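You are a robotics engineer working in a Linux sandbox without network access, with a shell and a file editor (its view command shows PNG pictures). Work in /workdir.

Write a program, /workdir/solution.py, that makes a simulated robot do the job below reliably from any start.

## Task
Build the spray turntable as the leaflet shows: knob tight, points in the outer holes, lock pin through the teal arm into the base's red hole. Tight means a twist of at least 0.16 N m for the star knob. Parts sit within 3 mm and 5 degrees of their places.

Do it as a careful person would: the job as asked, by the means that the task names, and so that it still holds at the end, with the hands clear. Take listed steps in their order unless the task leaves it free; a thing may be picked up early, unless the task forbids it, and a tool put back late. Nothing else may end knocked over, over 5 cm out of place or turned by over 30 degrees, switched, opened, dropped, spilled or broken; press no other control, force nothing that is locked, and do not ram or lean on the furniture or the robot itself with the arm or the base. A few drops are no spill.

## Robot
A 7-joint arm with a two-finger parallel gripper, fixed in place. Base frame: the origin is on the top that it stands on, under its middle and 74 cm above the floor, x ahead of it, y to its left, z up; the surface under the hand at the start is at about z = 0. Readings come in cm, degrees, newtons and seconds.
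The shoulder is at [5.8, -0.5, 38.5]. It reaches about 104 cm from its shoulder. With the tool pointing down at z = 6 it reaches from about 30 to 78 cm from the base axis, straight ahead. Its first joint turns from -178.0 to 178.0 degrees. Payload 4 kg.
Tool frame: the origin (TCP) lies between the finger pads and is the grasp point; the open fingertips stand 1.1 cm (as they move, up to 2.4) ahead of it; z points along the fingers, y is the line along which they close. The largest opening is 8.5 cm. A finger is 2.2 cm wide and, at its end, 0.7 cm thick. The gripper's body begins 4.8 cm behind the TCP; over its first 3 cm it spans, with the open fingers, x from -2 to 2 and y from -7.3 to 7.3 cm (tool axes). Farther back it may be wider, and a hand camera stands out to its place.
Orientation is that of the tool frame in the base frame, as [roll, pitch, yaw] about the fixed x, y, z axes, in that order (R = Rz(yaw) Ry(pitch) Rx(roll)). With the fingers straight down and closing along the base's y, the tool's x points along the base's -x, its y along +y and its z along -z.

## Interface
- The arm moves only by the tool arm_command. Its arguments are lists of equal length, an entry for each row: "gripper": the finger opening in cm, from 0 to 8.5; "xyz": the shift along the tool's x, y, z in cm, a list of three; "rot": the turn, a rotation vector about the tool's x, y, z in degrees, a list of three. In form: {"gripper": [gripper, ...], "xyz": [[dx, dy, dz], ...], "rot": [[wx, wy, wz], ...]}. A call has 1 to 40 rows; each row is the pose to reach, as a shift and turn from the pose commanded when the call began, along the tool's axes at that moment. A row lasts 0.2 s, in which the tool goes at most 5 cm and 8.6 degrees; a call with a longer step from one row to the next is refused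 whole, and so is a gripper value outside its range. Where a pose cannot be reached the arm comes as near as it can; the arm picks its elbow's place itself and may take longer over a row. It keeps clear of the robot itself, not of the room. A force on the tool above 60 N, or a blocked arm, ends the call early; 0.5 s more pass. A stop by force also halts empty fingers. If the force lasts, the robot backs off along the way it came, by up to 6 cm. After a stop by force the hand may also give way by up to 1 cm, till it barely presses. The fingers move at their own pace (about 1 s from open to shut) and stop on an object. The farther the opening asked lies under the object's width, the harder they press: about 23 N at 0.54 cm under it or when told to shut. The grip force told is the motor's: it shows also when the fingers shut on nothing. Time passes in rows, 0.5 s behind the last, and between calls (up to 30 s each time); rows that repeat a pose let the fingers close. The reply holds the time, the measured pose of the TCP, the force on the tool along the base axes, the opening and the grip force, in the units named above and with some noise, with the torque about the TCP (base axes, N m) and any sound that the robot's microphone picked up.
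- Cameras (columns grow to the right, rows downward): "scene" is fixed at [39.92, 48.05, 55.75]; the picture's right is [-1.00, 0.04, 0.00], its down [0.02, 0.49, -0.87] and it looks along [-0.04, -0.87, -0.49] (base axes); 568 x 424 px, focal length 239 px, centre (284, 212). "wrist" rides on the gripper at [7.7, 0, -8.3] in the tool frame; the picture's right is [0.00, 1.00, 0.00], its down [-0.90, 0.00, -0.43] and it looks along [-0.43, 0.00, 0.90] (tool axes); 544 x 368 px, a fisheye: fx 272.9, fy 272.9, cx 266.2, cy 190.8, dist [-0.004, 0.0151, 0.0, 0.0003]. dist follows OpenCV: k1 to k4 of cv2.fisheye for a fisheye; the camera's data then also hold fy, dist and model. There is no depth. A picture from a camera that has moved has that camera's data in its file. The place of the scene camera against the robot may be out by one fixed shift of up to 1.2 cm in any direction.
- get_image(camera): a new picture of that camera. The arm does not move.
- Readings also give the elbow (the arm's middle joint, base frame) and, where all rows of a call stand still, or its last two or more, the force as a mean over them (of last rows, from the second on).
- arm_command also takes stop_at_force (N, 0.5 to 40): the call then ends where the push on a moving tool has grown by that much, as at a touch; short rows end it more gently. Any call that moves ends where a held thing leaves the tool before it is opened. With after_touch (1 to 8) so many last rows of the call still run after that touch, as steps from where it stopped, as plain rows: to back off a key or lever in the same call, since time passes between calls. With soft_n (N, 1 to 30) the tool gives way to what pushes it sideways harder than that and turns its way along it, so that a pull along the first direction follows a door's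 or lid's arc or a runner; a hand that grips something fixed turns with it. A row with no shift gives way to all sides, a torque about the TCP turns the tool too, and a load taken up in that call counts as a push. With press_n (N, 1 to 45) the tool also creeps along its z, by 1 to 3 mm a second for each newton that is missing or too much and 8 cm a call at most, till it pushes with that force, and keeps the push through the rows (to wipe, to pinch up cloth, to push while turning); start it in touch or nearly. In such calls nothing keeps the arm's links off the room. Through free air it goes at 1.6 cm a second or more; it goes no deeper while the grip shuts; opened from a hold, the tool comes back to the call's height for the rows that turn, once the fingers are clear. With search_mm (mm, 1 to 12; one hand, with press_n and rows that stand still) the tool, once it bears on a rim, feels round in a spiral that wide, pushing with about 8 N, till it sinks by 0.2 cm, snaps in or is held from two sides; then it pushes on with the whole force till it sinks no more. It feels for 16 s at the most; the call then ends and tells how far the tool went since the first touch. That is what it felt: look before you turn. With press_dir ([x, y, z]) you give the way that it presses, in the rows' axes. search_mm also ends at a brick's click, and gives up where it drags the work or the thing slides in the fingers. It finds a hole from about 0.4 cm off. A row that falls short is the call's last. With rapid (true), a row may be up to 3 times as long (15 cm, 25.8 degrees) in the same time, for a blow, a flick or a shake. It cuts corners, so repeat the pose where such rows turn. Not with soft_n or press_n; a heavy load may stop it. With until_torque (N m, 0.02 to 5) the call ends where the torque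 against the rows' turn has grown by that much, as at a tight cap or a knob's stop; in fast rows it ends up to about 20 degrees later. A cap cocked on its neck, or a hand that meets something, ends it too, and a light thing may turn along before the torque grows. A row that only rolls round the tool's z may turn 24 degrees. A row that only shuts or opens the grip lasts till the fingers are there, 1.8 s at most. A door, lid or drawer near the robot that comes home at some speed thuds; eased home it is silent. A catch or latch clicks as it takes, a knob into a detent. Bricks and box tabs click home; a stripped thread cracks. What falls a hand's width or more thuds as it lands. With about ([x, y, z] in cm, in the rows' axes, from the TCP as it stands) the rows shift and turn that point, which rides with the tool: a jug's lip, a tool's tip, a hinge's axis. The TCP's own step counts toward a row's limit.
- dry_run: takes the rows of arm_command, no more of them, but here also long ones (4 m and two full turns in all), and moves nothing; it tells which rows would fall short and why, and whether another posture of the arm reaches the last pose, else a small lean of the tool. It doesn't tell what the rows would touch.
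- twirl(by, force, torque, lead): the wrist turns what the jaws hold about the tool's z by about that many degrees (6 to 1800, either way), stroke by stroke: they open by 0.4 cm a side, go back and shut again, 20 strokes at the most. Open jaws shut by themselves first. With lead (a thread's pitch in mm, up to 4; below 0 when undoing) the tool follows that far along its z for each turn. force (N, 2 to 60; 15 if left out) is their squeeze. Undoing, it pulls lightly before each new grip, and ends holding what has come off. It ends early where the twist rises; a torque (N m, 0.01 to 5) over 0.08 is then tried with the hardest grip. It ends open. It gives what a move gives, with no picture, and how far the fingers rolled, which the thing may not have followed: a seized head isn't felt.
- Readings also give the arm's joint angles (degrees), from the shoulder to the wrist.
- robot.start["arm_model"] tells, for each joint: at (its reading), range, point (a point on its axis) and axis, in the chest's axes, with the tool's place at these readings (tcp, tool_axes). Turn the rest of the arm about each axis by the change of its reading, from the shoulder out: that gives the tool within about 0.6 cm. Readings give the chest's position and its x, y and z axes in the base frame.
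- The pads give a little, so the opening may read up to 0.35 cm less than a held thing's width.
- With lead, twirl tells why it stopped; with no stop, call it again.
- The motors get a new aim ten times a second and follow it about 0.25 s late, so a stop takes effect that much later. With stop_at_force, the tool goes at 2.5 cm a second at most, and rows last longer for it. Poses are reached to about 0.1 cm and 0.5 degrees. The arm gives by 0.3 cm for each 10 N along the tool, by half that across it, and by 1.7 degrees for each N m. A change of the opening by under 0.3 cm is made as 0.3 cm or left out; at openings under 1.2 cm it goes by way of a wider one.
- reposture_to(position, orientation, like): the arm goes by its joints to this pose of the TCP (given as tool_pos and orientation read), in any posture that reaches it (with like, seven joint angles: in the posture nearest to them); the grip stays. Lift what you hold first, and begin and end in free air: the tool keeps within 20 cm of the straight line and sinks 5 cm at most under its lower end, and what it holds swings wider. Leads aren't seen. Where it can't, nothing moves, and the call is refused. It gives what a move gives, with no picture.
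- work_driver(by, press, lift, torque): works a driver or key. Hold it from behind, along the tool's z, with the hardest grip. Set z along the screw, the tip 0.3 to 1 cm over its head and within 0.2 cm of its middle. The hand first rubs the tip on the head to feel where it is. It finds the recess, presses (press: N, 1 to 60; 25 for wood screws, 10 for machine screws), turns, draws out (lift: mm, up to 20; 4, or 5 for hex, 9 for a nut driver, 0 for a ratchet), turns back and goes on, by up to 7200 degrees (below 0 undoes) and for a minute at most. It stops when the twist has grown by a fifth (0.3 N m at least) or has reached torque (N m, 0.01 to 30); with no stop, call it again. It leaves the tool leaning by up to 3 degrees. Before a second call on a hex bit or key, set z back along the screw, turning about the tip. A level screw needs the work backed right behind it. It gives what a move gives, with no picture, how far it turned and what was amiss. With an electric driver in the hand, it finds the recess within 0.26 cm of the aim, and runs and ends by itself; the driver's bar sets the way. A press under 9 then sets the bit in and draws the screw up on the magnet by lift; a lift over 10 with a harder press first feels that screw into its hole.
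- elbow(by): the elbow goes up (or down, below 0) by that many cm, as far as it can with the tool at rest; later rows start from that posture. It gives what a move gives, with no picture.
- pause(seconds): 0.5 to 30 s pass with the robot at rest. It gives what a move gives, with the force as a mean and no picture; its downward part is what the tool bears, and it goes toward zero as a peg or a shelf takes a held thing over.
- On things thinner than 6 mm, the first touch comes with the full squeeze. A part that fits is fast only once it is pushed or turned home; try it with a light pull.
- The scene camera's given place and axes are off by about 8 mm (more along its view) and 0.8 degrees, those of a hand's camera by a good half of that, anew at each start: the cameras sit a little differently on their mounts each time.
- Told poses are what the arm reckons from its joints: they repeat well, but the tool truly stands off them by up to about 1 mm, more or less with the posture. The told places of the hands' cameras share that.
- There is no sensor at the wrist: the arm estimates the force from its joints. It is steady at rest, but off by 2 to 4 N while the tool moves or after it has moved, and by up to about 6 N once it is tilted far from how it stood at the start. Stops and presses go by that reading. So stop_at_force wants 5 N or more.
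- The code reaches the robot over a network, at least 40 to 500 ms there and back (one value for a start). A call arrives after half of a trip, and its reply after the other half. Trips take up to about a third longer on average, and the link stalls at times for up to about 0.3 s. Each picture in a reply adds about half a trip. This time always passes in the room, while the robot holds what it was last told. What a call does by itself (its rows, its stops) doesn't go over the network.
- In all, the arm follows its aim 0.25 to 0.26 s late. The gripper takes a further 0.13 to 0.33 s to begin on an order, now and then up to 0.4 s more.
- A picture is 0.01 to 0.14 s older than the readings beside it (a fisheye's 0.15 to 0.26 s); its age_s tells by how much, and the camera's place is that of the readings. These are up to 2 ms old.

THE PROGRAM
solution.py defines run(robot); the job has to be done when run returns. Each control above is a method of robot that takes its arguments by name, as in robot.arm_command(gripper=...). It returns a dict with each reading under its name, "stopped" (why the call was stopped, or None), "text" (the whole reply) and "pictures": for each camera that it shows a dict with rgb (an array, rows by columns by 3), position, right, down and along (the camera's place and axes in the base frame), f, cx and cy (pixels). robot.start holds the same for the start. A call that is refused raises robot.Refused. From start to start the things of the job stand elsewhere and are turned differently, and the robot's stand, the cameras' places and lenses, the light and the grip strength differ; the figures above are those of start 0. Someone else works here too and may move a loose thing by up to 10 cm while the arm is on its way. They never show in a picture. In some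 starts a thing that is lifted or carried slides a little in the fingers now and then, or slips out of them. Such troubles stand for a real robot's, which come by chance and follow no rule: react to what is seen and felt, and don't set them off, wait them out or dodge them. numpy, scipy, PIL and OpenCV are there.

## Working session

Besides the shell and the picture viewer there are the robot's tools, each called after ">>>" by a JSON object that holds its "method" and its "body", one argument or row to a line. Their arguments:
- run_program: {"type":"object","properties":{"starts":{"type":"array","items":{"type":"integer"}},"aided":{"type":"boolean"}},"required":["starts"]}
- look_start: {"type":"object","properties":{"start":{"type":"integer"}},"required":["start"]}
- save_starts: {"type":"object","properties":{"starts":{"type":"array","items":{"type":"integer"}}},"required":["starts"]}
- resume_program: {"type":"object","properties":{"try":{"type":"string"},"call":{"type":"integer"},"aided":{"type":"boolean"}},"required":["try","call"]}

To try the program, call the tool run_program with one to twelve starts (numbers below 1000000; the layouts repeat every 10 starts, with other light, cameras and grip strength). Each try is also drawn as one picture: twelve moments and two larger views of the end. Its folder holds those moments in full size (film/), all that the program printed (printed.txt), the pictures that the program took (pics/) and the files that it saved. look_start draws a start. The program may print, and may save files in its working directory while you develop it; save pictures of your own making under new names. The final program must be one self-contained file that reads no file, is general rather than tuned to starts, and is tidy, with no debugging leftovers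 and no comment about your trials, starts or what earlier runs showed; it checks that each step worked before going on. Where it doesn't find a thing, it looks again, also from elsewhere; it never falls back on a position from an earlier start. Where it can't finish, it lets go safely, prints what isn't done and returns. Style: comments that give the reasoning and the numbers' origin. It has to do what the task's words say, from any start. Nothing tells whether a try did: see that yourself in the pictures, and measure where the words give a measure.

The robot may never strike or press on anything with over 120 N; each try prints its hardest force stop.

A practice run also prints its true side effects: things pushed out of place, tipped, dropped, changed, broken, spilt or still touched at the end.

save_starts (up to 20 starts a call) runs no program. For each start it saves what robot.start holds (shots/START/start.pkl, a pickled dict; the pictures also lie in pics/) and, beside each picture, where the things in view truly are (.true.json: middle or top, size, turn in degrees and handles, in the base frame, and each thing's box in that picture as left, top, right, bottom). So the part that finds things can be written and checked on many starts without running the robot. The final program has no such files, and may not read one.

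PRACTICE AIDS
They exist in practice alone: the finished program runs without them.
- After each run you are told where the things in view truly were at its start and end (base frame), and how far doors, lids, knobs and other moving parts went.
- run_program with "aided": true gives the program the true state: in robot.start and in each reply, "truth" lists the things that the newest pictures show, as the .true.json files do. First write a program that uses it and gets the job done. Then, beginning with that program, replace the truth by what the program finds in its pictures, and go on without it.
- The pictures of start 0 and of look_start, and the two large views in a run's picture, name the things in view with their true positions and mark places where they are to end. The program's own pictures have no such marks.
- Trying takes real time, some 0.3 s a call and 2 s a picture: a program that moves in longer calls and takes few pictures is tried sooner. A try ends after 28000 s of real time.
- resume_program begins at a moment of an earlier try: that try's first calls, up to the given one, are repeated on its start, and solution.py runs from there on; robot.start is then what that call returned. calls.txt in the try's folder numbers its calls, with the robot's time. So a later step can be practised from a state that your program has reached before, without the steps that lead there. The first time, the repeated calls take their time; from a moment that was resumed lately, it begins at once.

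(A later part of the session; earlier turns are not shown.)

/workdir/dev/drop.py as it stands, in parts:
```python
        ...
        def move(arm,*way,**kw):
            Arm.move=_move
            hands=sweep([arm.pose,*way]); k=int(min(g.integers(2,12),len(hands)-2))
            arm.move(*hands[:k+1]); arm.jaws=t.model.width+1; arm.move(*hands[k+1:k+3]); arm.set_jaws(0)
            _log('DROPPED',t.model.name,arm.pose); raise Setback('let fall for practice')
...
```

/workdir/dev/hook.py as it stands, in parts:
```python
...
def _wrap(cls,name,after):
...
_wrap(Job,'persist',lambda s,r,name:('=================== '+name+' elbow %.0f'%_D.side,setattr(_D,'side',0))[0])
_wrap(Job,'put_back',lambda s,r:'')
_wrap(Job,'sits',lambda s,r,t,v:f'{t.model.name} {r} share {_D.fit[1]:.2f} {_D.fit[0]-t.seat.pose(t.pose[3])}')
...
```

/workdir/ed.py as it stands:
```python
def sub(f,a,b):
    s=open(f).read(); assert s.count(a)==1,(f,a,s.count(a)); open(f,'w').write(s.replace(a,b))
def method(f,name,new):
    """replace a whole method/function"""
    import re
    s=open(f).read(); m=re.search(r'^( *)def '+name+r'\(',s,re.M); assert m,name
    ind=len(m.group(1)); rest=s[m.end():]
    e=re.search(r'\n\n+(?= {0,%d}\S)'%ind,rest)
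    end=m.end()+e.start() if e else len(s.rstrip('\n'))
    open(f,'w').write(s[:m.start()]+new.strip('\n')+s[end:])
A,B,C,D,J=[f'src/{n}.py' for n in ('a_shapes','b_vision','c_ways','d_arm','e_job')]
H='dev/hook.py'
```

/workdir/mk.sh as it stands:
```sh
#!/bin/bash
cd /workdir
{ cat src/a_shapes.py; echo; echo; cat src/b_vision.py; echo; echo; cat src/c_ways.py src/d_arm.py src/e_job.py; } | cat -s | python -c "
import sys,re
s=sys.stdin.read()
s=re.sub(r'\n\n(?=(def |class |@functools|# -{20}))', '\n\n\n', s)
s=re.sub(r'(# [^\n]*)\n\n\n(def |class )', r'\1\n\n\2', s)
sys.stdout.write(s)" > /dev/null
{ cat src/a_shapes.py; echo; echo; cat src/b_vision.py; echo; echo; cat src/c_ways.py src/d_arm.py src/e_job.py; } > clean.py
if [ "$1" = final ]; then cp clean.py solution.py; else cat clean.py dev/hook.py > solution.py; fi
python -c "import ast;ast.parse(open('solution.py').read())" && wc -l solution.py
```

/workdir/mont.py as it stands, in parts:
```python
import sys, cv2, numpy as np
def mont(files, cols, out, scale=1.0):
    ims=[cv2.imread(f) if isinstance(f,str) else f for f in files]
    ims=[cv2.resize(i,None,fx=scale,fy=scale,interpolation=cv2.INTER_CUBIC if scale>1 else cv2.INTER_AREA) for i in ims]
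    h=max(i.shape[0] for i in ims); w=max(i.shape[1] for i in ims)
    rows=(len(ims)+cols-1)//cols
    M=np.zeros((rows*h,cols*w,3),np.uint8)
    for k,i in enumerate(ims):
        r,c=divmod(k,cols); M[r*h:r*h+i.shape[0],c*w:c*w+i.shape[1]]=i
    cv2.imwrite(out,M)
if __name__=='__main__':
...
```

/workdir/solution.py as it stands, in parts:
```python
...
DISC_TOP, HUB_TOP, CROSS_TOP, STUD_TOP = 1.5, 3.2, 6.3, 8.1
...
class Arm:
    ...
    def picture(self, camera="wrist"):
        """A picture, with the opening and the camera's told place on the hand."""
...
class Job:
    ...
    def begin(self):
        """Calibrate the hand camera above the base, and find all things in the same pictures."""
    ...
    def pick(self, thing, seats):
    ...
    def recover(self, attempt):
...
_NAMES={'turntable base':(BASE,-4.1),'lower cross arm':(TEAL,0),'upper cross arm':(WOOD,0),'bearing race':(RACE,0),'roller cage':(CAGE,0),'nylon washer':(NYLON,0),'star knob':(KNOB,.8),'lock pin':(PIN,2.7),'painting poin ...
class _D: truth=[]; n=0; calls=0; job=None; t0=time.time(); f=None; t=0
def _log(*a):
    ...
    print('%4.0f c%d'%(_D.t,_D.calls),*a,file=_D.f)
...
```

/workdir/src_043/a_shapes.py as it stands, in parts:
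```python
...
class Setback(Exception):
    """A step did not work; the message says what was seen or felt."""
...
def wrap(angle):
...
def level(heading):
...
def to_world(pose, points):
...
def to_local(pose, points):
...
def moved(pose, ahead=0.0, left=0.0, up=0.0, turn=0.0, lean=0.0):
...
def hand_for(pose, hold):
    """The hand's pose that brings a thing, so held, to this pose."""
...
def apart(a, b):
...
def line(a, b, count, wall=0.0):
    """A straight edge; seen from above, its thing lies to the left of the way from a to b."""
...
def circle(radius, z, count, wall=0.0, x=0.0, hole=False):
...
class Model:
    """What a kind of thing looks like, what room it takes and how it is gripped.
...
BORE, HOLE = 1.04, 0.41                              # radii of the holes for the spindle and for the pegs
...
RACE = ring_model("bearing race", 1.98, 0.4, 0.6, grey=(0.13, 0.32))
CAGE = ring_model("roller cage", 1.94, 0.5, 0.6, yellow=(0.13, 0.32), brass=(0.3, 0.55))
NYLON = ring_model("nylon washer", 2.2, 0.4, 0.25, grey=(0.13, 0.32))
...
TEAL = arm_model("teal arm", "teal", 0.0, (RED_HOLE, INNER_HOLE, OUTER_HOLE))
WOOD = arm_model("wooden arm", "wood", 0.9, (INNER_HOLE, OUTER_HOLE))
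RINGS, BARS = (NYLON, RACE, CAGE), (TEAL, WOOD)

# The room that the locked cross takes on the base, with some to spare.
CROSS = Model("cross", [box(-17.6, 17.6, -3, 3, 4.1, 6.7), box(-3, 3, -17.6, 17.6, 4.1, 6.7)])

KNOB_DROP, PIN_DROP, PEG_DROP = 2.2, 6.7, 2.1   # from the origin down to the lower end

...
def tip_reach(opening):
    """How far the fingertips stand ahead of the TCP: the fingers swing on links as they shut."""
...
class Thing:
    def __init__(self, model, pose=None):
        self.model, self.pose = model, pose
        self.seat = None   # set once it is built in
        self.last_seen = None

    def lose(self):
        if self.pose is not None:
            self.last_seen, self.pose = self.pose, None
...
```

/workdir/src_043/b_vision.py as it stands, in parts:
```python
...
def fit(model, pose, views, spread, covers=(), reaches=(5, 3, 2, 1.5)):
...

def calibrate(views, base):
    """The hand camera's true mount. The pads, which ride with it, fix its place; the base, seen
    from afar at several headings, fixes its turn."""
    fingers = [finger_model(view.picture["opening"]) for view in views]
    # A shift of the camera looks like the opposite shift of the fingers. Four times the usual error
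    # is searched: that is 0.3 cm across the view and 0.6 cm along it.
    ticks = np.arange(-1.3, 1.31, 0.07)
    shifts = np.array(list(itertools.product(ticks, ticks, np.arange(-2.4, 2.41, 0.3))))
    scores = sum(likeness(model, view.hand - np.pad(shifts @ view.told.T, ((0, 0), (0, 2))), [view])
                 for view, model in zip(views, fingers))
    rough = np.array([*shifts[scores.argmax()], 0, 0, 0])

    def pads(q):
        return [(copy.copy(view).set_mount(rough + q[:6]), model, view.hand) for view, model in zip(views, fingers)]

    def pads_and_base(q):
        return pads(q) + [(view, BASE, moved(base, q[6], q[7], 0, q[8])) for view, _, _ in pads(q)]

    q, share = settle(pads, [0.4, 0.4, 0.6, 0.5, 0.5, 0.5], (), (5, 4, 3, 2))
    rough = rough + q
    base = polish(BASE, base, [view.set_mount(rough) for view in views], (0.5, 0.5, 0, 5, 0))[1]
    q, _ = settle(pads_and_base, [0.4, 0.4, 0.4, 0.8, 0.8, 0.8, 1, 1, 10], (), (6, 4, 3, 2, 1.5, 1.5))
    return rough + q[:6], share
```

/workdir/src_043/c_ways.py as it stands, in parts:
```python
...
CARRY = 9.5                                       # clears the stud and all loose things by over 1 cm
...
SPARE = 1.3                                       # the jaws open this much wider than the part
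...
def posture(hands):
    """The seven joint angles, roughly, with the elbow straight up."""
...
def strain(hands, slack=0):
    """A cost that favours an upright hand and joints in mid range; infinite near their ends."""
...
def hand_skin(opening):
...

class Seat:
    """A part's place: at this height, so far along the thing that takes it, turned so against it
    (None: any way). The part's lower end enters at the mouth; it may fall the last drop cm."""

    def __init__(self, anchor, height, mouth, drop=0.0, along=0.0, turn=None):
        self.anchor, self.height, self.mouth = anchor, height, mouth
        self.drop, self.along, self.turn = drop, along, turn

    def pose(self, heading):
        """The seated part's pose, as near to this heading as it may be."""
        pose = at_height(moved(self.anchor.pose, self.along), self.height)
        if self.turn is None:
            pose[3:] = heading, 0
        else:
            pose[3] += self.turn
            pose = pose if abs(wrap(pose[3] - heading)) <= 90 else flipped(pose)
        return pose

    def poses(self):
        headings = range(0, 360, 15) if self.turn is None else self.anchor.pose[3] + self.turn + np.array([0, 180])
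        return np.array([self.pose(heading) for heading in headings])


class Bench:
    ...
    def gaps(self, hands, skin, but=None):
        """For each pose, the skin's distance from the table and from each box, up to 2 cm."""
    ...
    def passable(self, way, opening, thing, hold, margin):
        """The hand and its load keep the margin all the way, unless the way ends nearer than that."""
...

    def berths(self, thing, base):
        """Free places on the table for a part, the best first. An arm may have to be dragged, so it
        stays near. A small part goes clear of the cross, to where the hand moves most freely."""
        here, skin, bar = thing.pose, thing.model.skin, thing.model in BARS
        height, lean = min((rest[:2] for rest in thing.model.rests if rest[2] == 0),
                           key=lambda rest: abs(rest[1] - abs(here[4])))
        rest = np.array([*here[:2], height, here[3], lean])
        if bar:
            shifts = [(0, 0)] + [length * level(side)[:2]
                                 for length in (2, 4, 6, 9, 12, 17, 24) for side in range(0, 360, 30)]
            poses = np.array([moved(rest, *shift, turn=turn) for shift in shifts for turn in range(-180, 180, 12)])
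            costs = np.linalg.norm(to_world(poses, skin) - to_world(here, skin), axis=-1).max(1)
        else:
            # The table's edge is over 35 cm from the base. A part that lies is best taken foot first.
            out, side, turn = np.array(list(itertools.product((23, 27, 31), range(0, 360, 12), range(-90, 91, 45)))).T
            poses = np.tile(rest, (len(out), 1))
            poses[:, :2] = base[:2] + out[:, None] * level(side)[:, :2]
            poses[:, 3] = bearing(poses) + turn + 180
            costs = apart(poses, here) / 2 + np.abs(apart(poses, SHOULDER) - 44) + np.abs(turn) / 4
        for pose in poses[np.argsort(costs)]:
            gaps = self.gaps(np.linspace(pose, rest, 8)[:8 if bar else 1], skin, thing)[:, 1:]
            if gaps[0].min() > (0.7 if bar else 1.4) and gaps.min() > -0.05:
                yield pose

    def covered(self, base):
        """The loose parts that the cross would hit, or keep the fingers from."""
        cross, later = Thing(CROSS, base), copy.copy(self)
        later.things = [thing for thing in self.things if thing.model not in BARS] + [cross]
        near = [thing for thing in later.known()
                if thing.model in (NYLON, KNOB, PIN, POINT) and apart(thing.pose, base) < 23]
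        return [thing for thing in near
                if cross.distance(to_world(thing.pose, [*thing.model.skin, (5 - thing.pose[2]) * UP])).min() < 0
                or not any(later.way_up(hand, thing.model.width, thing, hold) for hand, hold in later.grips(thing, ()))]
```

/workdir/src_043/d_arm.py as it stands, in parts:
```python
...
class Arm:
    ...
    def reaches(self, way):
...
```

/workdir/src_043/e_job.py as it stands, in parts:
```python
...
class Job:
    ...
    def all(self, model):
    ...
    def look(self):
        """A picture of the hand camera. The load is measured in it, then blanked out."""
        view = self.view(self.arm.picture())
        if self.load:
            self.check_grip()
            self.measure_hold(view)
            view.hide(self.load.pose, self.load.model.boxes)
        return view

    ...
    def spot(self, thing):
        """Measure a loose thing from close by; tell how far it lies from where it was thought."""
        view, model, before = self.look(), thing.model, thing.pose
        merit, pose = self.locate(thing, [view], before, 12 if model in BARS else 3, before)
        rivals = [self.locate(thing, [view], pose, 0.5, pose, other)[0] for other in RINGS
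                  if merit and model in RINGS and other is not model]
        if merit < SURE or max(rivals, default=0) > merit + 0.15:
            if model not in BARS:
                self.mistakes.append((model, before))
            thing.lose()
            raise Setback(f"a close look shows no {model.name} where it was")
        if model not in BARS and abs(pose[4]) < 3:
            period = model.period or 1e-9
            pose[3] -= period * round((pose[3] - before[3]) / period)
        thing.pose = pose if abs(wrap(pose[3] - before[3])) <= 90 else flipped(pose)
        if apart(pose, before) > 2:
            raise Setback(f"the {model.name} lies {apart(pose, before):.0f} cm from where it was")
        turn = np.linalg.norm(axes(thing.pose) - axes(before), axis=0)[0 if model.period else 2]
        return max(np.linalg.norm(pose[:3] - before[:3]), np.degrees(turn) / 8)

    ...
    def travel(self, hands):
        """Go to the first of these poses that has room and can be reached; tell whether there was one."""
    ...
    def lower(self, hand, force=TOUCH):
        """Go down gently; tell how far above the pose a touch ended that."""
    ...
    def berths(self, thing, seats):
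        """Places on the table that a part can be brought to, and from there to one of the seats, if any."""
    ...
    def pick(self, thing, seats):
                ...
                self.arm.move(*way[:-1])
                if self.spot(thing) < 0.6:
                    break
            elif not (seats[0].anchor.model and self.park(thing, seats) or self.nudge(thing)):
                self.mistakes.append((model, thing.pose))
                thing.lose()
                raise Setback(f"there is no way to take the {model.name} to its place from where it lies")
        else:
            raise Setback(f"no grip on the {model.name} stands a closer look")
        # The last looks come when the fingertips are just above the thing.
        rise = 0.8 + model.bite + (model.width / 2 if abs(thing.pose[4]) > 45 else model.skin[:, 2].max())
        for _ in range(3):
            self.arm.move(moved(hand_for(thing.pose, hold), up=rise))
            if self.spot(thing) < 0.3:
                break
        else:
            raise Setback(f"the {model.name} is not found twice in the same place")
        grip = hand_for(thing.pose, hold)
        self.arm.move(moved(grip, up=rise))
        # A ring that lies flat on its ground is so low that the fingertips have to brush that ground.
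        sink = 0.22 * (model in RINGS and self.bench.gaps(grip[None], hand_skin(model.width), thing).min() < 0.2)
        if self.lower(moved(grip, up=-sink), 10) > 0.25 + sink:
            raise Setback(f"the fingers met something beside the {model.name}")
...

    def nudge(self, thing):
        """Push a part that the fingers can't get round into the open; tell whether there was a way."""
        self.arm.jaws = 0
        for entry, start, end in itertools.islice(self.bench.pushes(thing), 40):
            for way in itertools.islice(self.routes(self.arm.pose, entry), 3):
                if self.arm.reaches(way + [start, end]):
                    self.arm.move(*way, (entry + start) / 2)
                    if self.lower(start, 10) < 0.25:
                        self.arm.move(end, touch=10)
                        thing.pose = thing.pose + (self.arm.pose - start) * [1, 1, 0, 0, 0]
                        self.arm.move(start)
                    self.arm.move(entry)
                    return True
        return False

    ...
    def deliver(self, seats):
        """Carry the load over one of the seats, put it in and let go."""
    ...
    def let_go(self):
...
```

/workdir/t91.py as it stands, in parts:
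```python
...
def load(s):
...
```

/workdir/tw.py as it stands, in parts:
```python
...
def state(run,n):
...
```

```bash
cd /workdir && cat > e16.py <<'E'
from ed import *
sub(A,'''RINGS, BARS = (NYLON, RACE, CAGE), (TEAL, WOOD)
''','''RINGS, BARS = (NYLON, RACE, CAGE), (TEAL, WOOD)

# The middle of an arm, seen from its notched face and from its flush face.
NOTCHED, FLUSH = (Model("middle", [], [circle(BORE, z, 24), line((-1.6, -2, z), (1.6, -2, z), 10),
                                       line((1.6, 2, z), (-1.6, 2, z), 10)]) for z in (0, 0.9))
''')
sub(A,'''        self.last_seen = None

''','''        self.last_seen = None
        self.upside_down = False

''')
sub(B,'''def calibrate(views, base):''','''def shows_wrong_face(model, pose, view):
    """The teal arm needs its notch up and the wooden arm down; one that has fallen may have turned over."""
    notched, flush = (fit(middle, pose, [view], (0.05, 0.05, 0, 0, 0), reaches=(1.5, 1.5))[1]
                      for middle in (NOTCHED, FLUSH))
    return (flush - notched if model is TEAL else notched - flush) > 0.25


def calibrate(views, base):''')
sub(C,'''class Seat:''','''END_HOLD = np.array([15, 0, WOOD.bite - tip_reach(WOOD.width), 0, 0])


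def somersault(pose):
    """The hand's way that turns an arm end over end. Lifted by one end, it pivots in the pads and
    hangs aslant; the hand leans to swing it past the vertical, and lays it down in an arc about its
    other end, 32 cm away."""
    arc = [(32 * np.cos(np.radians(a)) - 17, 32 * np.sin(np.radians(a)), -0.6 * a) for a in (74, 60, 45, 30, 15, 3)]
    pivots = [moved(pose, ahead, up=up, lean=lean) for ahead, up, lean in [(-15, 0, 0), (-15, 34, 45), (-8, 34, -45), *arc]]
    return hand_for(np.array(pivots), END_HOLD * [0, 1, 1, 1, 1])


class Seat:''')
sub(C,'''    def berths(self, thing, base):
        """Free places on the table for a part, the best first. An arm may have to be dragged, so it
        stays near. A small part goes clear of the cross, to where the hand moves most freely."""''',
'''    def berths(self, thing, base, lifted=False):
        """Free places on the table for a part, the best first. An arm may have to be dragged, so it
        stays near. A small part goes clear of the cross, to where the hand moves most freely."""''')
sub(C,"[:8 if bar else 1], skin, thing)","[:8 if bar and not lifted else 1], skin, thing)")
sub(C,'''    def covered(self, base):''','''    def room_to_turn(self, thing, pose):
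        """Whether an arm that lies here has room for its somersault, in which it swings out behind."""
        way = somersault(pose)
        return (np.isfinite(strain(way)).all()
                and self.gaps(moved(pose, -16, up=4)[None], thing.model.skin, thing).min() > 0.7
                and self.gaps(way, hand_skin(thing.model.width + SPARE), thing)[:, 1:].min() > 0.7
                and self.passable(way, thing.model.width, thing, None, 0.6))

    def covered(self, base):''')
sub(J,'''        if apart(pose, before) > 2:
''','''        thing.upside_down = model in BARS and shows_wrong_face(model, pose, view)
        if apart(pose, before) > 2:
''')
sub(J,'''            raise Setback(f"no grip on the {model.name} stands a closer look")
        # The last looks come when the fingertips are just above the thing.
''','''            raise Setback(f"no grip on the {model.name} stands a closer look")
        self.grip(thing, hold)

    def grip(self, thing, hold):
        model = thing.model
        # The last looks come when the fingertips are just above the thing.
''')
sub(J,'''    def nudge(self, thing):''','''    def turn_over(self):
        """Lay the arm in the hand on a free strip of the table, take it by its end and turn it over."""
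        thing = self.load

        def suits(pose):
            return self.bench.room_to_turn(thing, pose) and self.arm.reaches(somersault(pose))

        strips = list(itertools.islice(filter(suits, self.bench.berths(thing, self.base.pose, True)), 8))
        if not strips:
            raise Setback(f"the {thing.model.name} is upside down, and there is no room to turn it over")
        self.deliver([Seat(Thing(None, pose), pose[2], -0.5, 0.3, turn=0) for pose in strips])
        thing.pose = min(strips, key=lambda pose: apart(pose, thing.pose) + abs(wrap(2 * (pose - thing.pose)[3])) / 10)
        if not self.travel([moved(hand_for(thing.pose, END_HOLD), up=CARRY)]):
            raise Setback(f"there is no way to the {thing.model.name}'s end")
        self.grip(thing, END_HOLD)
        way = somersault(thing.pose)
        try:
            self.arm.move(*way[1:])
            self.lower(moved(way[-1], up=-1.5))
        finally:
            self.let_go()
            thing.pose = self.source.anchor.pose

    def nudge(self, thing):''')
sub(J,'''        if self.load:
            self.deliver(seats)
''','''        if self.load and self.load.upside_down:
            self.turn_over()
            raise Setback(f"the {model.name} lay upside down and had to be turned over")
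        if self.load:
            self.deliver(seats)
''')
sub(H,"_wrap(Job,'put_back'","_wrap(Job,'grip',lambda s,r,*a:f'{s.hold} o{s.arm.opening} {s.load.upside_down}')\n_wrap(Job,'turn_over',lambda s,r:f'{s.source.anchor.pose}')\n_wrap(Job,'put_back'")
E
python e16.py; awk 'length>120' src/*.py
cat > t114.py <<'E'
exec(open('tw.py').read())
for run,n,who in [('043_start317',37,'wood')]+[(f'043_start{s}',n,w) for s in range(310,320) for n,w in ((18,'teal'),(25,'wood'))]:
    j,v,tr=state(run,n); th=getattr(j,who); t=time.time()
    out=list(itertools.islice((p for p in j.bench.berths(th,j.base.pose,True) if j.bench.room_to_turn(th,p)),8))
    print(run,who,th.pose,len(out),out[:1],out[-1:],'%.1fs'%(time.time()-t))
    if n==37: print(somersault(out[0])); print(posture(somersault(out[0])))
E
OMP_NUM_THREADS=1 timeout 300 python t114.py; cat dev/drop.py
```

```text
    pivots = [moved(pose, ahead, up=up, lean=lean) for ahead, up, lean in [(-15, 0, 0), (-15, 34, 45), (-8, 34, -45), *arc]]
043_start317 wood [ 18.49  29.07   2.1  130.43  -4.58] 8 [array([ 12.83,  31.08,   0.9 , 130.43,   0.  ])] [array([  7.46,  42.01,   0.9 , 130.43,   0.  ])] 0.7s
[[ 22.56  19.66   2.46 130.43   0.  ]
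 [ 23.28  18.82  36.   130.43  45.  ]
 [ 17.31  25.83  36.   130.43 -45.  ]
 [ 17.43  25.68  32.77 130.43 -44.4 ]
 [ 12.89  31.01  29.87 130.43 -36.  ]
 [  8.73  35.9   24.92 130.43 -27.  ]
 [  5.57  39.6   18.38 130.43 -18.  ]
 [  3.66  41.85  10.72 130.43  -9.  ]
 [  3.1   42.5    4.13 130.43  -1.8 ]]
[[ 49.89  52.99   0.   141.56   0.   -14.55  80.54]
 [  3.93  12.15   0.   121.64   0.    72.98 126.5 ]
 [ 93.89  24.53   0.   102.43   0.    89.2   36.54]
 [ 93.54  26.85   0.   105.46   0.    83.2   36.88]
 [ 96.25  29.86   0.    99.85   0.    80.07  34.18]
 [ 97.8   34.02   0.    97.62   0.    71.1   32.62]
 [ 98.05  38.87   0.    99.36   0.    56.97  32.38]
 [ 96.87  44.97   0.   104.16   0.    38.37  33.56]
 [ 94.66  51.48   0.   109.08   0.    20.9   35.77]]
043_start310 teal [ 63.91 -44.97   0.9  131.2   -0.  ] 0 [] [] 3.5s
043_start310 wood [ 22.78   1.04   0.9  131.68  -0.  ] 3 [array([ 27.26,   5.03,   0.9 , 287.68,   0.  ])] [array([ 17.92,  24.54,   0.9 , -36.32,   0.  ])] 3.8s
043_start311 teal [ 67.61  27.14   0.9  170.55   0.  ] 3 [array([ 59.19,  23.98,   0.9 , 314.55,   0.  ])] [array([ 55.78,  29.11,   0.9 , 314.55,   0.  ])] 3.5s
043_start311 wood [  5.05  26.64   0.9  179.93  -0.  ] 8 [array([  5.05,  26.64,   0.9 , 167.93,   0.  ])] [array([  7.05,  26.64,   0.9 , 347.93,   0.  ])] 2.5s
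043_start312 teal [29.87  9.64  0.9  88.59 -0.  ] 8 [array([31.87,  9.59,  0.9 , 88.59,  0.  ])] [array([33.28,  7.55,  0.9 , 88.59,  0.  ])] 0.1s
043_start312 wood [24.43 75.31  0.9  91.73 -0.  ] 0 [] [] 3.5s
043_start313 teal [ 59.51 -39.87   0.9  138.84  -0.  ] 2 [array([ 64.16, -16.32,   0.9 ,  66.84,   0.  ])] [array([ 62.8 , -23.19,   0.9 , 258.84,   0.  ])] 4.1s
043_start313 wood [ 22.12   5.06   0.9  117.23  -0.  ] 8 [array([ 22.7 ,  17.05,   0.9 , 129.23,   0.  ])] [array([ 26.99,  12.63,   0.9 , -62.77,   0.  ])] 2.8s
043_start314 teal [15.51 -7.45  0.9  53.23 -0.  ] 8 [array([ 12.68, -31.28,   0.9 ,  29.23,   0.  ])] [array([ 13.51, -24.33,   0.9 , 209.23,   0.  ])] 2.9s
043_start314 wood [58.12 44.94  0.9  33.04 -0.  ] 0 [] [] 4.1s
043_start315 teal [ 71.04 -28.02   0.9  133.44  -0.  ] 6 [array([65.46, -4.68,  0.9 , 73.44,  0.  ])] [array([ 59.35, -15.68,   0.9 , 265.44,   0.  ])] 3.4s
043_start315 wood [ 23.28  17.5    0.9  302.06   0.  ] 8 [array([ 24.97,  18.56,   0.9 , 302.06,   0.  ])] [array([ 20.09,  22.59,   0.9 , 314.06,   0.  ])] 0.3s
043_start316 teal [ 66.97 -34.26   0.9  145.26   0.  ] 1 [array([ 59.72, -18.88,   0.9 , 253.26,   0.  ])] [array([ 59.72, -18.88,   0.9 , 253.26,   0.  ])] 3.5s
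043_start316 wood [ 27.46  15.24   0.9  316.12   0.  ] 8 [array([ 27.46,  15.24,   0.9 , 304.12,   0.  ])] [array([ 25.52,  15.72,   0.9 , 304.12,   0.  ])] 0.2s
043_start317 teal [ 64.96 -28.16   0.9  122.15  -0.  ] 8 [array([ 55.91, -13.76,   0.9 ,  74.15,   0.  ])] [array([ 57.  , -23.95,   0.9 , 254.15,   0.  ])] 2.5s
043_start317 wood [ 19.27  18.06   0.9  132.39  -0.  ] 8 [array([ 19.87,  19.97,   0.9 , 132.39,   0.  ])] [array([ 15.62,  34.66,   0.9 , 120.39,   0.  ])] 0.9s
043_start318 teal [ 65.8  -30.91   0.9  139.28  -0.  ] 1 [array([ 57.87,  -8.26,   0.9 , 271.28,   0.  ])] [array([ 57.87,  -8.26,   0.9 , 271.28,   0.  ])] 4.3s
043_start318 wood [ 20.7   15.15   0.9  140.88  -0.  ] 8 [array([ 17.49,  23.56,   0.9 , 152.88,   0.  ])] [array([ 12.15,  37.58,   0.9 , 128.88,   0.  ])] 1.3s
043_start319 teal [ 56.73 -46.54   0.9  127.2   -0.  ] 1 [array([ 54.6 , -29.68,   0.9 , 259.2 ,   0.  ])] [array([ 54.6 , -29.68,   0.9 , 259.2 ,   0.  ])] 3.8s
043_start319 wood [ 22.92   1.08   0.9  140.12   0.  ] 0 [] [] 3.5s

# ---- development: let parts fall on the way, to practise the recovery ----
_DROP=(NYLON,POINT,PIN,RACE,CAGE)
_deliver=Job.deliver; _fell=set(); _move=Arm.move
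def _deliver2(self,seats):
    t=self.load
    if t.model in _DROP and seats[0].anchor.model and id(t) not in _fell and sum(x.model is t.model and id(x) in _fell for x in self.bench.things)<(2 if t.model is POINT else 1):
        _fell.add(id(t)); g=np.random.default_rng(int(abs(self.mount[0])*1e6)+len(_fell))
        def move(arm,*way,**kw):
            Arm.move=_move
            hands=sweep([arm.pose,*way]); k=int(min(g.integers(2,12),len(hands)-2))
            arm.move(*hands[:k+1]); arm.jaws=t.model.width+1; arm.move(*hands[k+1:k+3]); arm.set_jaws(0)
            _log('DROPPED',t.model.name,arm.pose); raise Setback('let fall for practice')
        Arm.move=move
    try: return _deliver(self,seats)
    finally: Arm.move=_move
Job.deliver=_deliver2
```

```bash
cd /workdir && cat > e17.py <<'E'
from ed import *
sub(C,"def berths(self, thing, base, lifted=False):","def berths(self, thing, base):")
sub(C,"[:8 if bar and not lifted else 1], skin, thing)","[:8 if bar else 1], skin, thing)")
method(C,'somersault','''def somersault(pose):
    """The hand's way that turns an arm end over end. Lifted by one end, it pivots in the pads and
    hangs aslant; the hand leans to swing it past the vertical, and lays it down in an arc about its
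    other end, 32 cm away."""
    stations = [(-15, 0, 0), (-15, 34, 45), (-8, 34, -45)]
    stations += [(32 * np.cos(np.radians(a)) - 17, 32 * np.sin(np.radians(a)), -0.6 * a)
                 for a in (74, 60, 45, 30, 15, 3)]
    pivots = np.array([moved(pose, ahead, up=up, lean=lean) for ahead, up, lean in stations])
    return hand_for(pivots, END_HOLD * [0, 1, 1, 1, 1])
''')
method(C,'room_to_turn','''    def strips(self, thing, base, front):
        """Places where an arm has room for a somersault, in which it swings out behind. The table
        reaches over 35 cm to the front of the base and 52 cm to its sides; the middle comes first."""
        out, side, heading = np.array(list(itertools.product(range(16, 41, 3), range(0, 360, 8), range(0, 360, 12)))).T
        poses = np.column_stack([base[:2] + out[:, None] * level(side)[:, :2], 0 * out + 0.9, heading, 0 * out])
        ends = to_local(np.array([*base[:3], front, 0]), to_world(poses, [[17, 0, 0], [-17, 0, 0]]))
        spread = np.linalg.norm(ends[..., :2] / [35, 52], axis=-1).max(1)
        poses = poses[np.argsort(spread)][:np.sum(spread < 1)]
        for pose in poses[self.gaps(poses, thing.model.skin, thing)[:, 1:].min(1) > 1.0]:
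            way = somersault(pose)
            if (np.isfinite(strain(way)).all()
                    and self.gaps(moved(pose, -16, up=4)[None], thing.model.skin, thing).min() > 0.7
                    and self.gaps(way, hand_skin(thing.model.width + SPARE), thing)[:, 1:].min() > 0.7
                    and self.passable(way, thing.model.width, thing, None, 0.6)):
                yield pose
''')
sub(J,'''        thing = self.load

        def suits(pose):
            return self.bench.room_to_turn(thing, pose) and self.arm.reaches(somersault(pose))

        strips = list(itertools.islice(filter(suits, self.bench.berths(thing, self.base.pose, True)), 8))
''','''        thing = self.load
        strips = self.bench.strips(thing, self.base.pose, self.leaflet.pose[3])
        strips = list(itertools.islice((pose for pose in strips if self.arm.reaches(somersault(pose))), 8))
''')
E
python e17.py; awk 'length>120' src/*.py
cat > t114.py <<'E'
exec(open('tw.py').read())
for run,n,who in [('043_start317',37,'wood')]+[(f'043_start{s}',n,w) for s in range(310,320) for n,w in ((18,'teal'),(25,'wood'))]:
    j,v,tr=state(run,n); th=getattr(j,who); t=time.time()
    out=list(itertools.islice(j.bench.strips(th,j.base.pose,j.leaflet.pose[3]),30))
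    print(run,who,j.base.pose[:2],j.leaflet.pose[3].round(),len(out),out[:1],out[7:8],'%.1fs'%(time.time()-t))
E
OMP_NUM_THREADS=1 timeout 300 python t114.py
```

```text
043_start317 wood [47.03 -2.63] 391.0 30 [array([ 62.41,  -7.04,   0.9 , 276.  ,   0.  ])] [array([ 60.6 , -11.11,   0.9 ,  72.  ,   0.  ])] 0.9s
043_start310 teal [ 52.06 -11.63] 393.0 30 [array([ 59.08,   2.76,   0.9 , 300.  ,   0.  ])] [array([ 62.77,   0.26,   0.9 , 276.  ,   0.  ])] 0.8s
043_start310 wood [ 52.06 -11.61] 393.0 30 [array([ 59.07,   2.77,   0.9 , 300.  ,   0.  ])] [array([ 49.13,  16.24,   0.9 , 336.  ,   0.  ])] 0.9s
043_start311 teal [35.04 30.01] 442.0 30 [array([ 50.42,  34.42,   0.9 , 312.  ,   0.  ])] [array([27.93, 47.63,  0.9 ,  0.  ,  0.  ])] 0.6s
043_start311 wood [35.05 30.01] 442.0 30 [array([ 50.43,  34.42,   0.9 , 312.  ,   0.  ])] [array([27.93, 47.63,  0.9 ,  0.  ,  0.  ])] 0.6s
043_start312 teal [28.62 41.04] 365.0 27 [array([39.32, 29.15,  0.9 , 72.  ,  0.  ])] [array([ 29.6 ,  13.06,   0.9 , 288.  ,   0.  ])] 0.6s
043_start312 wood [28.64 41.03] 365.0 13 [array([ 50.42,  37.97,   0.9 , 108.  ,   0.  ])] [array([ 29.72,  10.05,   0.9 , 288.  ,   0.  ])] 0.6s
043_start313 teal [ 45.54 -12.09] 410.0 30 [array([ 60.16, -18.6 ,   0.9 , 264.  ,   0.  ])] [array([ 61.54, -12.09,   0.9 , 276.  ,   0.  ])] 1.0s
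043_start313 wood [ 45.59 -12.09] 410.0 30 [array([ 65.68, -21.04,   0.9 ,  60.  ,   0.  ])] [array([ 65.68,  -3.14,   0.9 , 288.  ,   0.  ])] 1.2s
043_start314 teal [44.17 15.02] 336.0 30 [array([60.28,  4.96,  0.9 , 72.  ,  0.  ])] [array([56.47, -3.22,  0.9 , 60.  ,  0.  ])] 0.9s
043_start314 wood [44.19 15.09] 336.0 30 [array([61.04,  0.95,  0.9 , 60.  ,  0.  ])] [array([60.3 ,  5.02,  0.9 , 84.  ,  0.  ])] 0.8s
043_start315 teal [45.07 -4.81] 407.0 30 [array([ 60.45,  -9.22,   0.9 , 276.  ,   0.  ])] [array([ 54.02,   8.45,   0.9 , 324.  ,   0.  ])] 1.0s
043_start315 wood [44.98 -4.78] 407.0 30 [array([ 60.36,  -9.19,   0.9 , 276.  ,   0.  ])] [array([ 58.55, -13.26,   0.9 , 264.  ,   0.  ])] 0.9s
043_start316 teal [50.7  -6.91] 400.0 17 [array([ 59.65, -20.17,   0.9 , 252.  ,   0.  ])] [array([ 61.66,  15.56,   0.9 , 300.  ,   0.  ])] 0.9s
043_start316 wood [50.63 -6.97] 400.0 26 [array([ 30.4 ,   7.72,   0.9 , 276.  ,   0.  ])] [array([ 27.98,   9.49,   0.9 , 288.  ,   0.  ])] 1.1s
043_start317 teal [47.   -2.67] 391.0 30 [array([ 62.38,  -7.08,   0.9 , 276.  ,   0.  ])] [array([ 60.56, -11.15,   0.9 ,  72.  ,   0.  ])] 0.9s
043_start317 wood [47.01 -2.62] 391.0 30 [array([ 62.39,  -7.03,   0.9 , 276.  ,   0.  ])] [array([ 60.58, -11.1 ,   0.9 ,  72.  ,   0.  ])] 0.9s
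043_start318 teal [44.67 -2.44] 418.0 30 [array([ 60.05,  -6.85,   0.9 , 276.  ,   0.  ])] [array([ 60.67,  -2.44,   0.9 , 276.  ,   0.  ])] 1.1s
043_start318 wood [44.68 -2.43] 418.0 29 [array([ 60.06,  -6.84,   0.9 , 276.  ,   0.  ])] [array([ 62.04, -10.16,   0.9 , 276.  ,   0.  ])] 1.4s
043_start319 teal [ 44.28 -18.  ] 406.0 21 [array([ 57.85, -26.48,   0.9 , 264.  ,   0.  ])] [array([ 56.58,   0.24,   0.9 , 300.  ,   0.  ])] 0.9s
043_start319 wood [ 44.22 -18.03] 406.0 18 [array([ 56.47,  -7.74,   0.9 , 276.  ,   0.  ])] [array([ 60.95,   0.55,   0.9 , 300.  ,   0.  ])] 0.9s
```

```bash
cd /workdir && python - <<'E'
from ed import *
sub(C,'''            way = somersault(pose)
            if (np.isfinite(strain(way)).all()
                    and self.gaps(moved(pose, -16, up=4)[None], thing.model.skin, thing).min() > 0.7
''','''            way, swept = somersault(pose), np.array([moved(pose, ahead, up=4) for ahead in (0, -16)])
            if (np.isfinite(strain(way)).all() and self.gaps(swept, thing.model.skin, thing).min() > 0.7
''')
E
cat > dev/flip.py <<'E'

# ---- development: practise turning an arm over ----
def _tr(j,thing,what):
    j.arm.picture("scene")
    _log('TRUTH',what,j.arm.pose,[(t['centre'],t['yaw'],t.get('tilt')) for t in _D.truth if _NAMES.get(t['name'],[0])[0] is thing.model])
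def _build(self):
    self.begin()
    thing=self.wood if int(abs(self.mount[0])*1e4)%3 else self.teal
    seats=[Seat(self.base, CROSS_TOP - 0.9, STUD_TOP, turn=0)]
    _mv=Arm.move
    def move(arm,*way,**kw):
        if len(way)==8 and self.load and self.hold[0]>14 and watch:
            for k,p in enumerate(way):
                _mv(arm,p,**kw)
                if k in (0,1,3,5,7): _tr(self,thing,k)
            return False
        return _mv(arm,*way,**kw)
    Arm.move=move
    for k in range(2):
        watch=k==0
        self.pick(thing,seats); print(thing.model.name,'upside down:',thing.upside_down)
        self.turn_over(); _tr(self,thing,'end')
        self.recover(0)
    self.pick(thing,seats); print(thing.model.name,'upside down:',thing.upside_down)
    self.steps={}
Job.build=_build
E
./mk.sh && cat dev/flip.py >> solution.py
```

```text
1967 solution.py
```

>>> {"method": "run_program", "body": {
  "starts": [317,313,314,312],
  "aided": true
}}

```text
start 317: the program crashed; ended at 270 s after 155 calls; force stops 0; side effects: none; picture: runs/044_start317/film.png
truly, at the start (base frame, cm): turntable base middle [46.9, -2.6, 4.1], turned 84.0 degrees; bearing race middle [79.7, -9.0, 1.8], turned 172.0 degrees; roller cage middle [78.7, -16.1, 1.9], turned 172.0 degrees; bearing race middle [71.8, -7.9, 1.8], turned 172.0 degrees; lower cross arm middle [64.8, -28.1, 0.9], turned 122.0 degrees; upper cross arm middle [19.1, 18.0, 0.9], turned 132.0 degrees; nylon washer middle [70.8, -15.1, 1.8], turned 172.0 degrees; lock pin middle [30.6, 21.2, 4.4], turned 154.0 degrees; painting point middle [46.8, 31.3, 1.1], turned -86.0 degrees; painting point middle [40.4, 16.4, 3.7], turned 154.0 degrees; painting point middle [38.1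, 24.2, 3.7], turned 154.0 degrees; painting point middle [35.5, 18.8, 3.7], turned 154.0 degrees; star knob middle [33.2, 26.6, 3.8], turned 154.0 degrees; point block middle [36.8, 21.5, 1.2], turned 154.0 degrees
truly, at the end (base frame, cm): turntable base middle [46.9, -2.6, 4.1], turned 84.0 degrees; bearing race middle [79.7, -9.0, 1.8], turned 172.0 degrees; roller cage middle [78.8, -16.2, 1.9], turned 172.0 degrees; bearing race middle [71.8, -8.1, 1.8], turned 173.0 degrees; lower cross arm middle [64.8, -28.1, 0.9], turned 122.0 degrees; upper cross arm middle [77.1, -11.7, 3.0], turned 121.0 degrees; nylon washer middle [70.8, -15.1, 1.8], turned 172.0 degrees; lock pin middle [30.6, 21.2, 4.4], turned 154.0 degrees; painting point middle [46.8, 31.3, 1.1], turned -86.0 degrees; painting point middle [40.4, 16.4, 3.7], turned 154.0 degrees; painting point middle [38.1, 24.2, 3.7], turned 154.0 degrees; painting point middle [35.5, 18.8, 3.7], turned 154.0 degrees; star knob middle [33.2, 26.6, 3.8], turned 154.0 degrees; leaflet middle [26.6, -22.8, 13.3], turned 121.0 degrees; point block middle [36.8, 21.5, 1.2], turned 154.0 degrees
wooden arm upside down: False
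wooden arm upside down: False
Traceback (most recent call last):
  File "solution.py", line 1967, in run
    _run(_Robot(robot)); print('real %.0f'%(time.time()-_D.t0))
    ~~~~^^^^^^^^^^^^^^^
  File "solution.py", line 1889, in run
    part()
    ~~~~^^
  File "solution.py", line 1991, in _build
    self.pick(thing,seats); print(thing.model.name,'upside down:',thing.upside_down)
    ~~~~~~~~~^^^^^^^^^^^^^
  File "solution.py", line 1936, in f
    try: r=old(self,*a,**k)
           ~~~^^^^^^^^^^^^^
  File "solution.py", line 1563, in pick
    way, hold = self.plan(thing, seats, set()) or (None, None)
                ~~~~~~~~~^^^^^^^^^^^^^^^^^^^^^
  File "solution.py", line 1936, in f
    try: r=old(self,*a,**k)
           ~~~^^^^^^^^^^^^^
  File "solution.py", line 1513, in plan
    for hand, hold in self.bench.grips(thing, barred):
                      ~~~~~~~~~~~~~~~~^^^^^^^^^^^^^^^
  File "solution.py", line 916, in grips
    if abs(pose[4]) > 3 or model in BARS:
           ~~~~^^^
TypeError: 'NoneType' object is not subscriptable

start 313: the program ran to its end; ended at 246 s after 168 calls; force stops 0; side effects: none; picture: runs/044_start313/film.png
truly, at the start (base frame, cm): turntable base middle [45.5, -12.0, 4.1], turned -147.0 degrees; bearing race middle [80.0, -33.8, 1.8], turned 142.0 degrees; roller cage middle [75.5, -39.4, 1.9], turned 142.0 degrees; bearing race middle [73.7, -28.8, 1.8], turned 142.0 degrees; lower cross arm middle [59.6, -39.7, 0.9], turned 139.0 degrees; upper cross arm middle [22.0, 5.1, 0.9], turned 117.0 degrees; nylon washer middle [69.2, -34.5, 1.8], turned 142.0 degrees; lock pin middle [34.1, 26.2, 4.4], turned 112.0 degrees; painting point middle [43.8, 18.2, 3.7], turned 112.0 degrees; painting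 point middle [38.2, 16.0, 3.7], turned 112.0 degrees; painting point middle [41.7, 23.3, 3.7], turned 112.0 degrees; painting point middle [36.2, 21.1, 3.7], turned 112.0 degrees; star knob middle [39.7, 28.4, 3.8], turned 112.0 degrees; leaflet middle [28.2, -32.3, 13.3], turned 140.0 degrees
truly, at the end (base frame, cm): turntable base middle [45.5, -12.0, 4.1], turned -147.0 degrees; bearing race middle [80.0, -33.8, 1.8], turned 142.0 degrees; roller cage middle [75.5, -39.4, 1.9], turned 142.0 degrees; bearing race middle [73.7, -28.8, 1.8], turned 142.0 degrees; lower cross arm middle [61.4, -10.4, 0.9], turned 107.0 degrees; upper cross arm middle [22.0, 5.1, 0.9], turned 117.0 degrees; nylon washer middle [69.2, -34.5, 1.8], turned 142.0 degrees; lock pin middle [34.1, 26.2, 4.4], turned 112.0 degrees; painting point middle [43.8, 18.2, 3.7], turned 112.0 degrees; painting point middle [38.2, 16.0, 3.7], turned 112.0 degrees; painting point middle [41.7, 23.3, 3.7], turned 112.0 degrees; painting point middle [36.2, 21.1, 3.7], turned 112.0 degrees; star knob middle [39.7, 28.4, 3.8], turned 112.0 degrees; leaflet middle [28.2, -32.3, 13.3], turned 140.0 degrees
teal arm upside down: False
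teal arm upside down: True
teal arm upside down: False
The turntable is built.
real 437

start 314: the program ran to its end; ended at 70 s after 44 calls; force stops 0; side effects: none; picture: runs/044_start314/film.png
truly, at the start (base frame, cm): turntable base middle [44.1, 15.0, 4.1], turned -131.0 degrees; bearing race middle [40.2, -13.9, 1.8], turned 48.0 degrees; roller cage middle [34.8, -9.2, 1.9], turned 48.0 degrees; bearing race middle [45.5, -8.0, 1.8], turned 48.0 degrees; lower cross arm middle [15.6, -7.5, 0.9], turned -127.0 degrees; upper cross arm middle [58.2, 45.0, 0.9], turned 33.0 degrees; nylon washer middle [40.1, -3.2, 1.8], turned 48.0 degrees; lock pin middle [66.2, 37.5, 4.4], turned 66.0 degrees; painting point middle [67.3, 25.0, 3.7], turned 66.0 degrees; painting point middle [61.8, 27.4, 3.7], turned 66.0 degrees; painting point middle [69.5, 30.1, 3.7], turned 66.0 degrees; painting point middle [64.0, 32.5, 3.7], turned 66.0 degrees; star knob middle [71.7, 35.1, 3.8], turned 66.0 degrees; leaflet middle [30.9, 51.4, 13.3], turned 66.0 degrees
truly, at the end (base frame, cm): turntable base middle [44.1, 15.0, 4.1], turned -131.0 degrees; bearing race middle [40.2, -13.9, 1.8], turned 48.0 degrees; roller cage middle [34.8, -9.2, 1.9], turned 48.0 degrees; bearing race middle [45.5, -8.0, 1.8], turned 48.0 degrees; lower cross arm middle [22.2, -9.9, 0.9], turned -125.0 degrees; upper cross arm middle [58.2, 45.0, 0.9], turned 33.0 degrees; nylon washer middle [40.1, -3.2, 1.8], turned 48.0 degrees; lock pin middle [66.2, 37.5, 4.4], turned 66.0 degrees; painting point middle [67.3, 25.0, 3.7], turned 66.0 degrees; painting point middle [61.8, 27.4, 3.7], turned 66.0 degrees; painting point middle [69.5, 30.1, 3.7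], turned 66.0 degrees; painting point middle [64.0, 32.5, 3.7], turned 66.0 degrees; star knob middle [71.7, 35.1, 3.8], turned 66.0 degrees; bearing board middle [40.2, -8.6, 0.8], turned 48.0 degrees; point block middle [66.7, 31.3, 1.2], turned 66.0 degrees
teal arm upside down: False
Stopped: stopped in row 4: the held thing left the tool; the commanded pose is now the measured one.
Not done: lower bearing race, roller cage, upper bearing race, teal arm, wooden arm, nylon washer, star knob, tightening the knob, lock pin, painting point 1, painting point 2, painting point 3, painting point 4.
real 118

start 312: the program crashed; ended at 147 s after 85 calls; force stops 0; side effects: none; picture: runs/044_start312/film.png
truly, at the start (base frame, cm): turntable base middle [28.6, 41.0, 4.1], turned 13.0 degrees; bearing race middle [47.7, 6.6, 1.8], turned 56.0 degrees; roller cage middle [41.7, 10.6, 1.9], turned 56.0 degrees; bearing race middle [52.2, 13.3, 1.8], turned 56.0 degrees; lower cross arm middle [29.7, 9.6, 0.9], turned 88.0 degrees; upper cross arm middle [24.4, 75.2, 0.9], turned 92.0 degrees; nylon washer middle [46.2, 17.3, 1.8], turned 56.0 degrees; lock pin middle [34.5, 67.4, 4.4], turned 105.0 degrees; painting point middle [43.2, 58.4, 3.7], turned 105.0 degrees; painting point middle [37.4, 56.8, 3.7], turned 105.0 degrees; painting point middle [41.7, 63.7, 3.7], turned 105.0 degrees; painting point middle [35.9, 62.1, 3.7], turned 105.0 degrees; star knob middle [40.3, 69.0, 3.8], turned 105.0 degrees; leaflet middle [5.0, 44.3, 13.3], turned 94.0 degrees
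truly, at the end (base frame, cm): turntable base middle [28.6, 41.0, 4.1], turned 13.0 degrees; bearing race middle [47.7, 6.6, 1.8], turned 56.0 degrees; roller cage middle [41.7, 10.6, 1.9], turned 56.0 degrees; bearing race middle [52.2, 13.3, 1.8], turned 56.0 degrees; lower cross arm middle [29.7, 9.6, 0.9], turned 88.0 degrees; upper cross arm middle [47.2, 60.9, 4.0], turned 82.0 degrees; nylon washer middle [46.2, 17.3, 1.8], turned 56.0 degrees; lock pin middle [34.5, 67.5, 4.4], turned 105.0 degrees; painting point middle [43.2, 58.4, 3.7], turned 67.0 degrees; painting point middle [37.3, 56.8, 3.7], turned 105.0 degrees; painting point middle [41.7, 63.7, 3.7], turned 105.0 degrees; painting point middle [35.9, 62.1, 3.7], turned 105.0 degrees; star knob middle [40.2, 68.9, 3.8], turned 105.0 degrees; leaflet middle [5.0, 44.3, 13.3], turned 94.0 degrees; point block middle [38.8, 62.9, 1.2], turned 105.0 degrees
wooden arm upside down: False
Traceback (most recent call last):
  File "solution.py", line 1967, in run
    _run(_Robot(robot)); print('real %.0f'%(time.time()-_D.t0))
    ~~~~^^^^^^^^^^^^^^^
  File "solution.py", line 1889, in run
    part()
    ~~~~^^
  File "solution.py", line 1988, in _build
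    self.pick(thing,seats); print(thing.model.name,'upside down:',thing.upside_down)
    ~~~~~~~~~^^^^^^^^^^^^^
  File "solution.py", line 1936, in f
    try: r=old(self,*a,**k)
           ~~~^^^^^^^^^^^^^
  File "solution.py", line 1563, in pick
    way, hold = self.plan(thing, seats, set()) or (None, None)
                ~~~~~~~~~^^^^^^^^^^^^^^^^^^^^^
  File "solution.py", line 1936, in f
    try: r=old(self,*a,**k)
           ~~~^^^^^^^^^^^^^
  File "solution.py", line 1513, in plan
    for hand, hold in self.bench.grips(thing, barred):
                      ~~~~~~~~~~~~~~~~^^^^^^^^^^^^^^^
  File "solution.py", line 916, in grips
    if abs(pose[4]) > 3 or model in BARS:
           ~~~~^^^
TypeError: 'NoneType' object is not subscriptable
```

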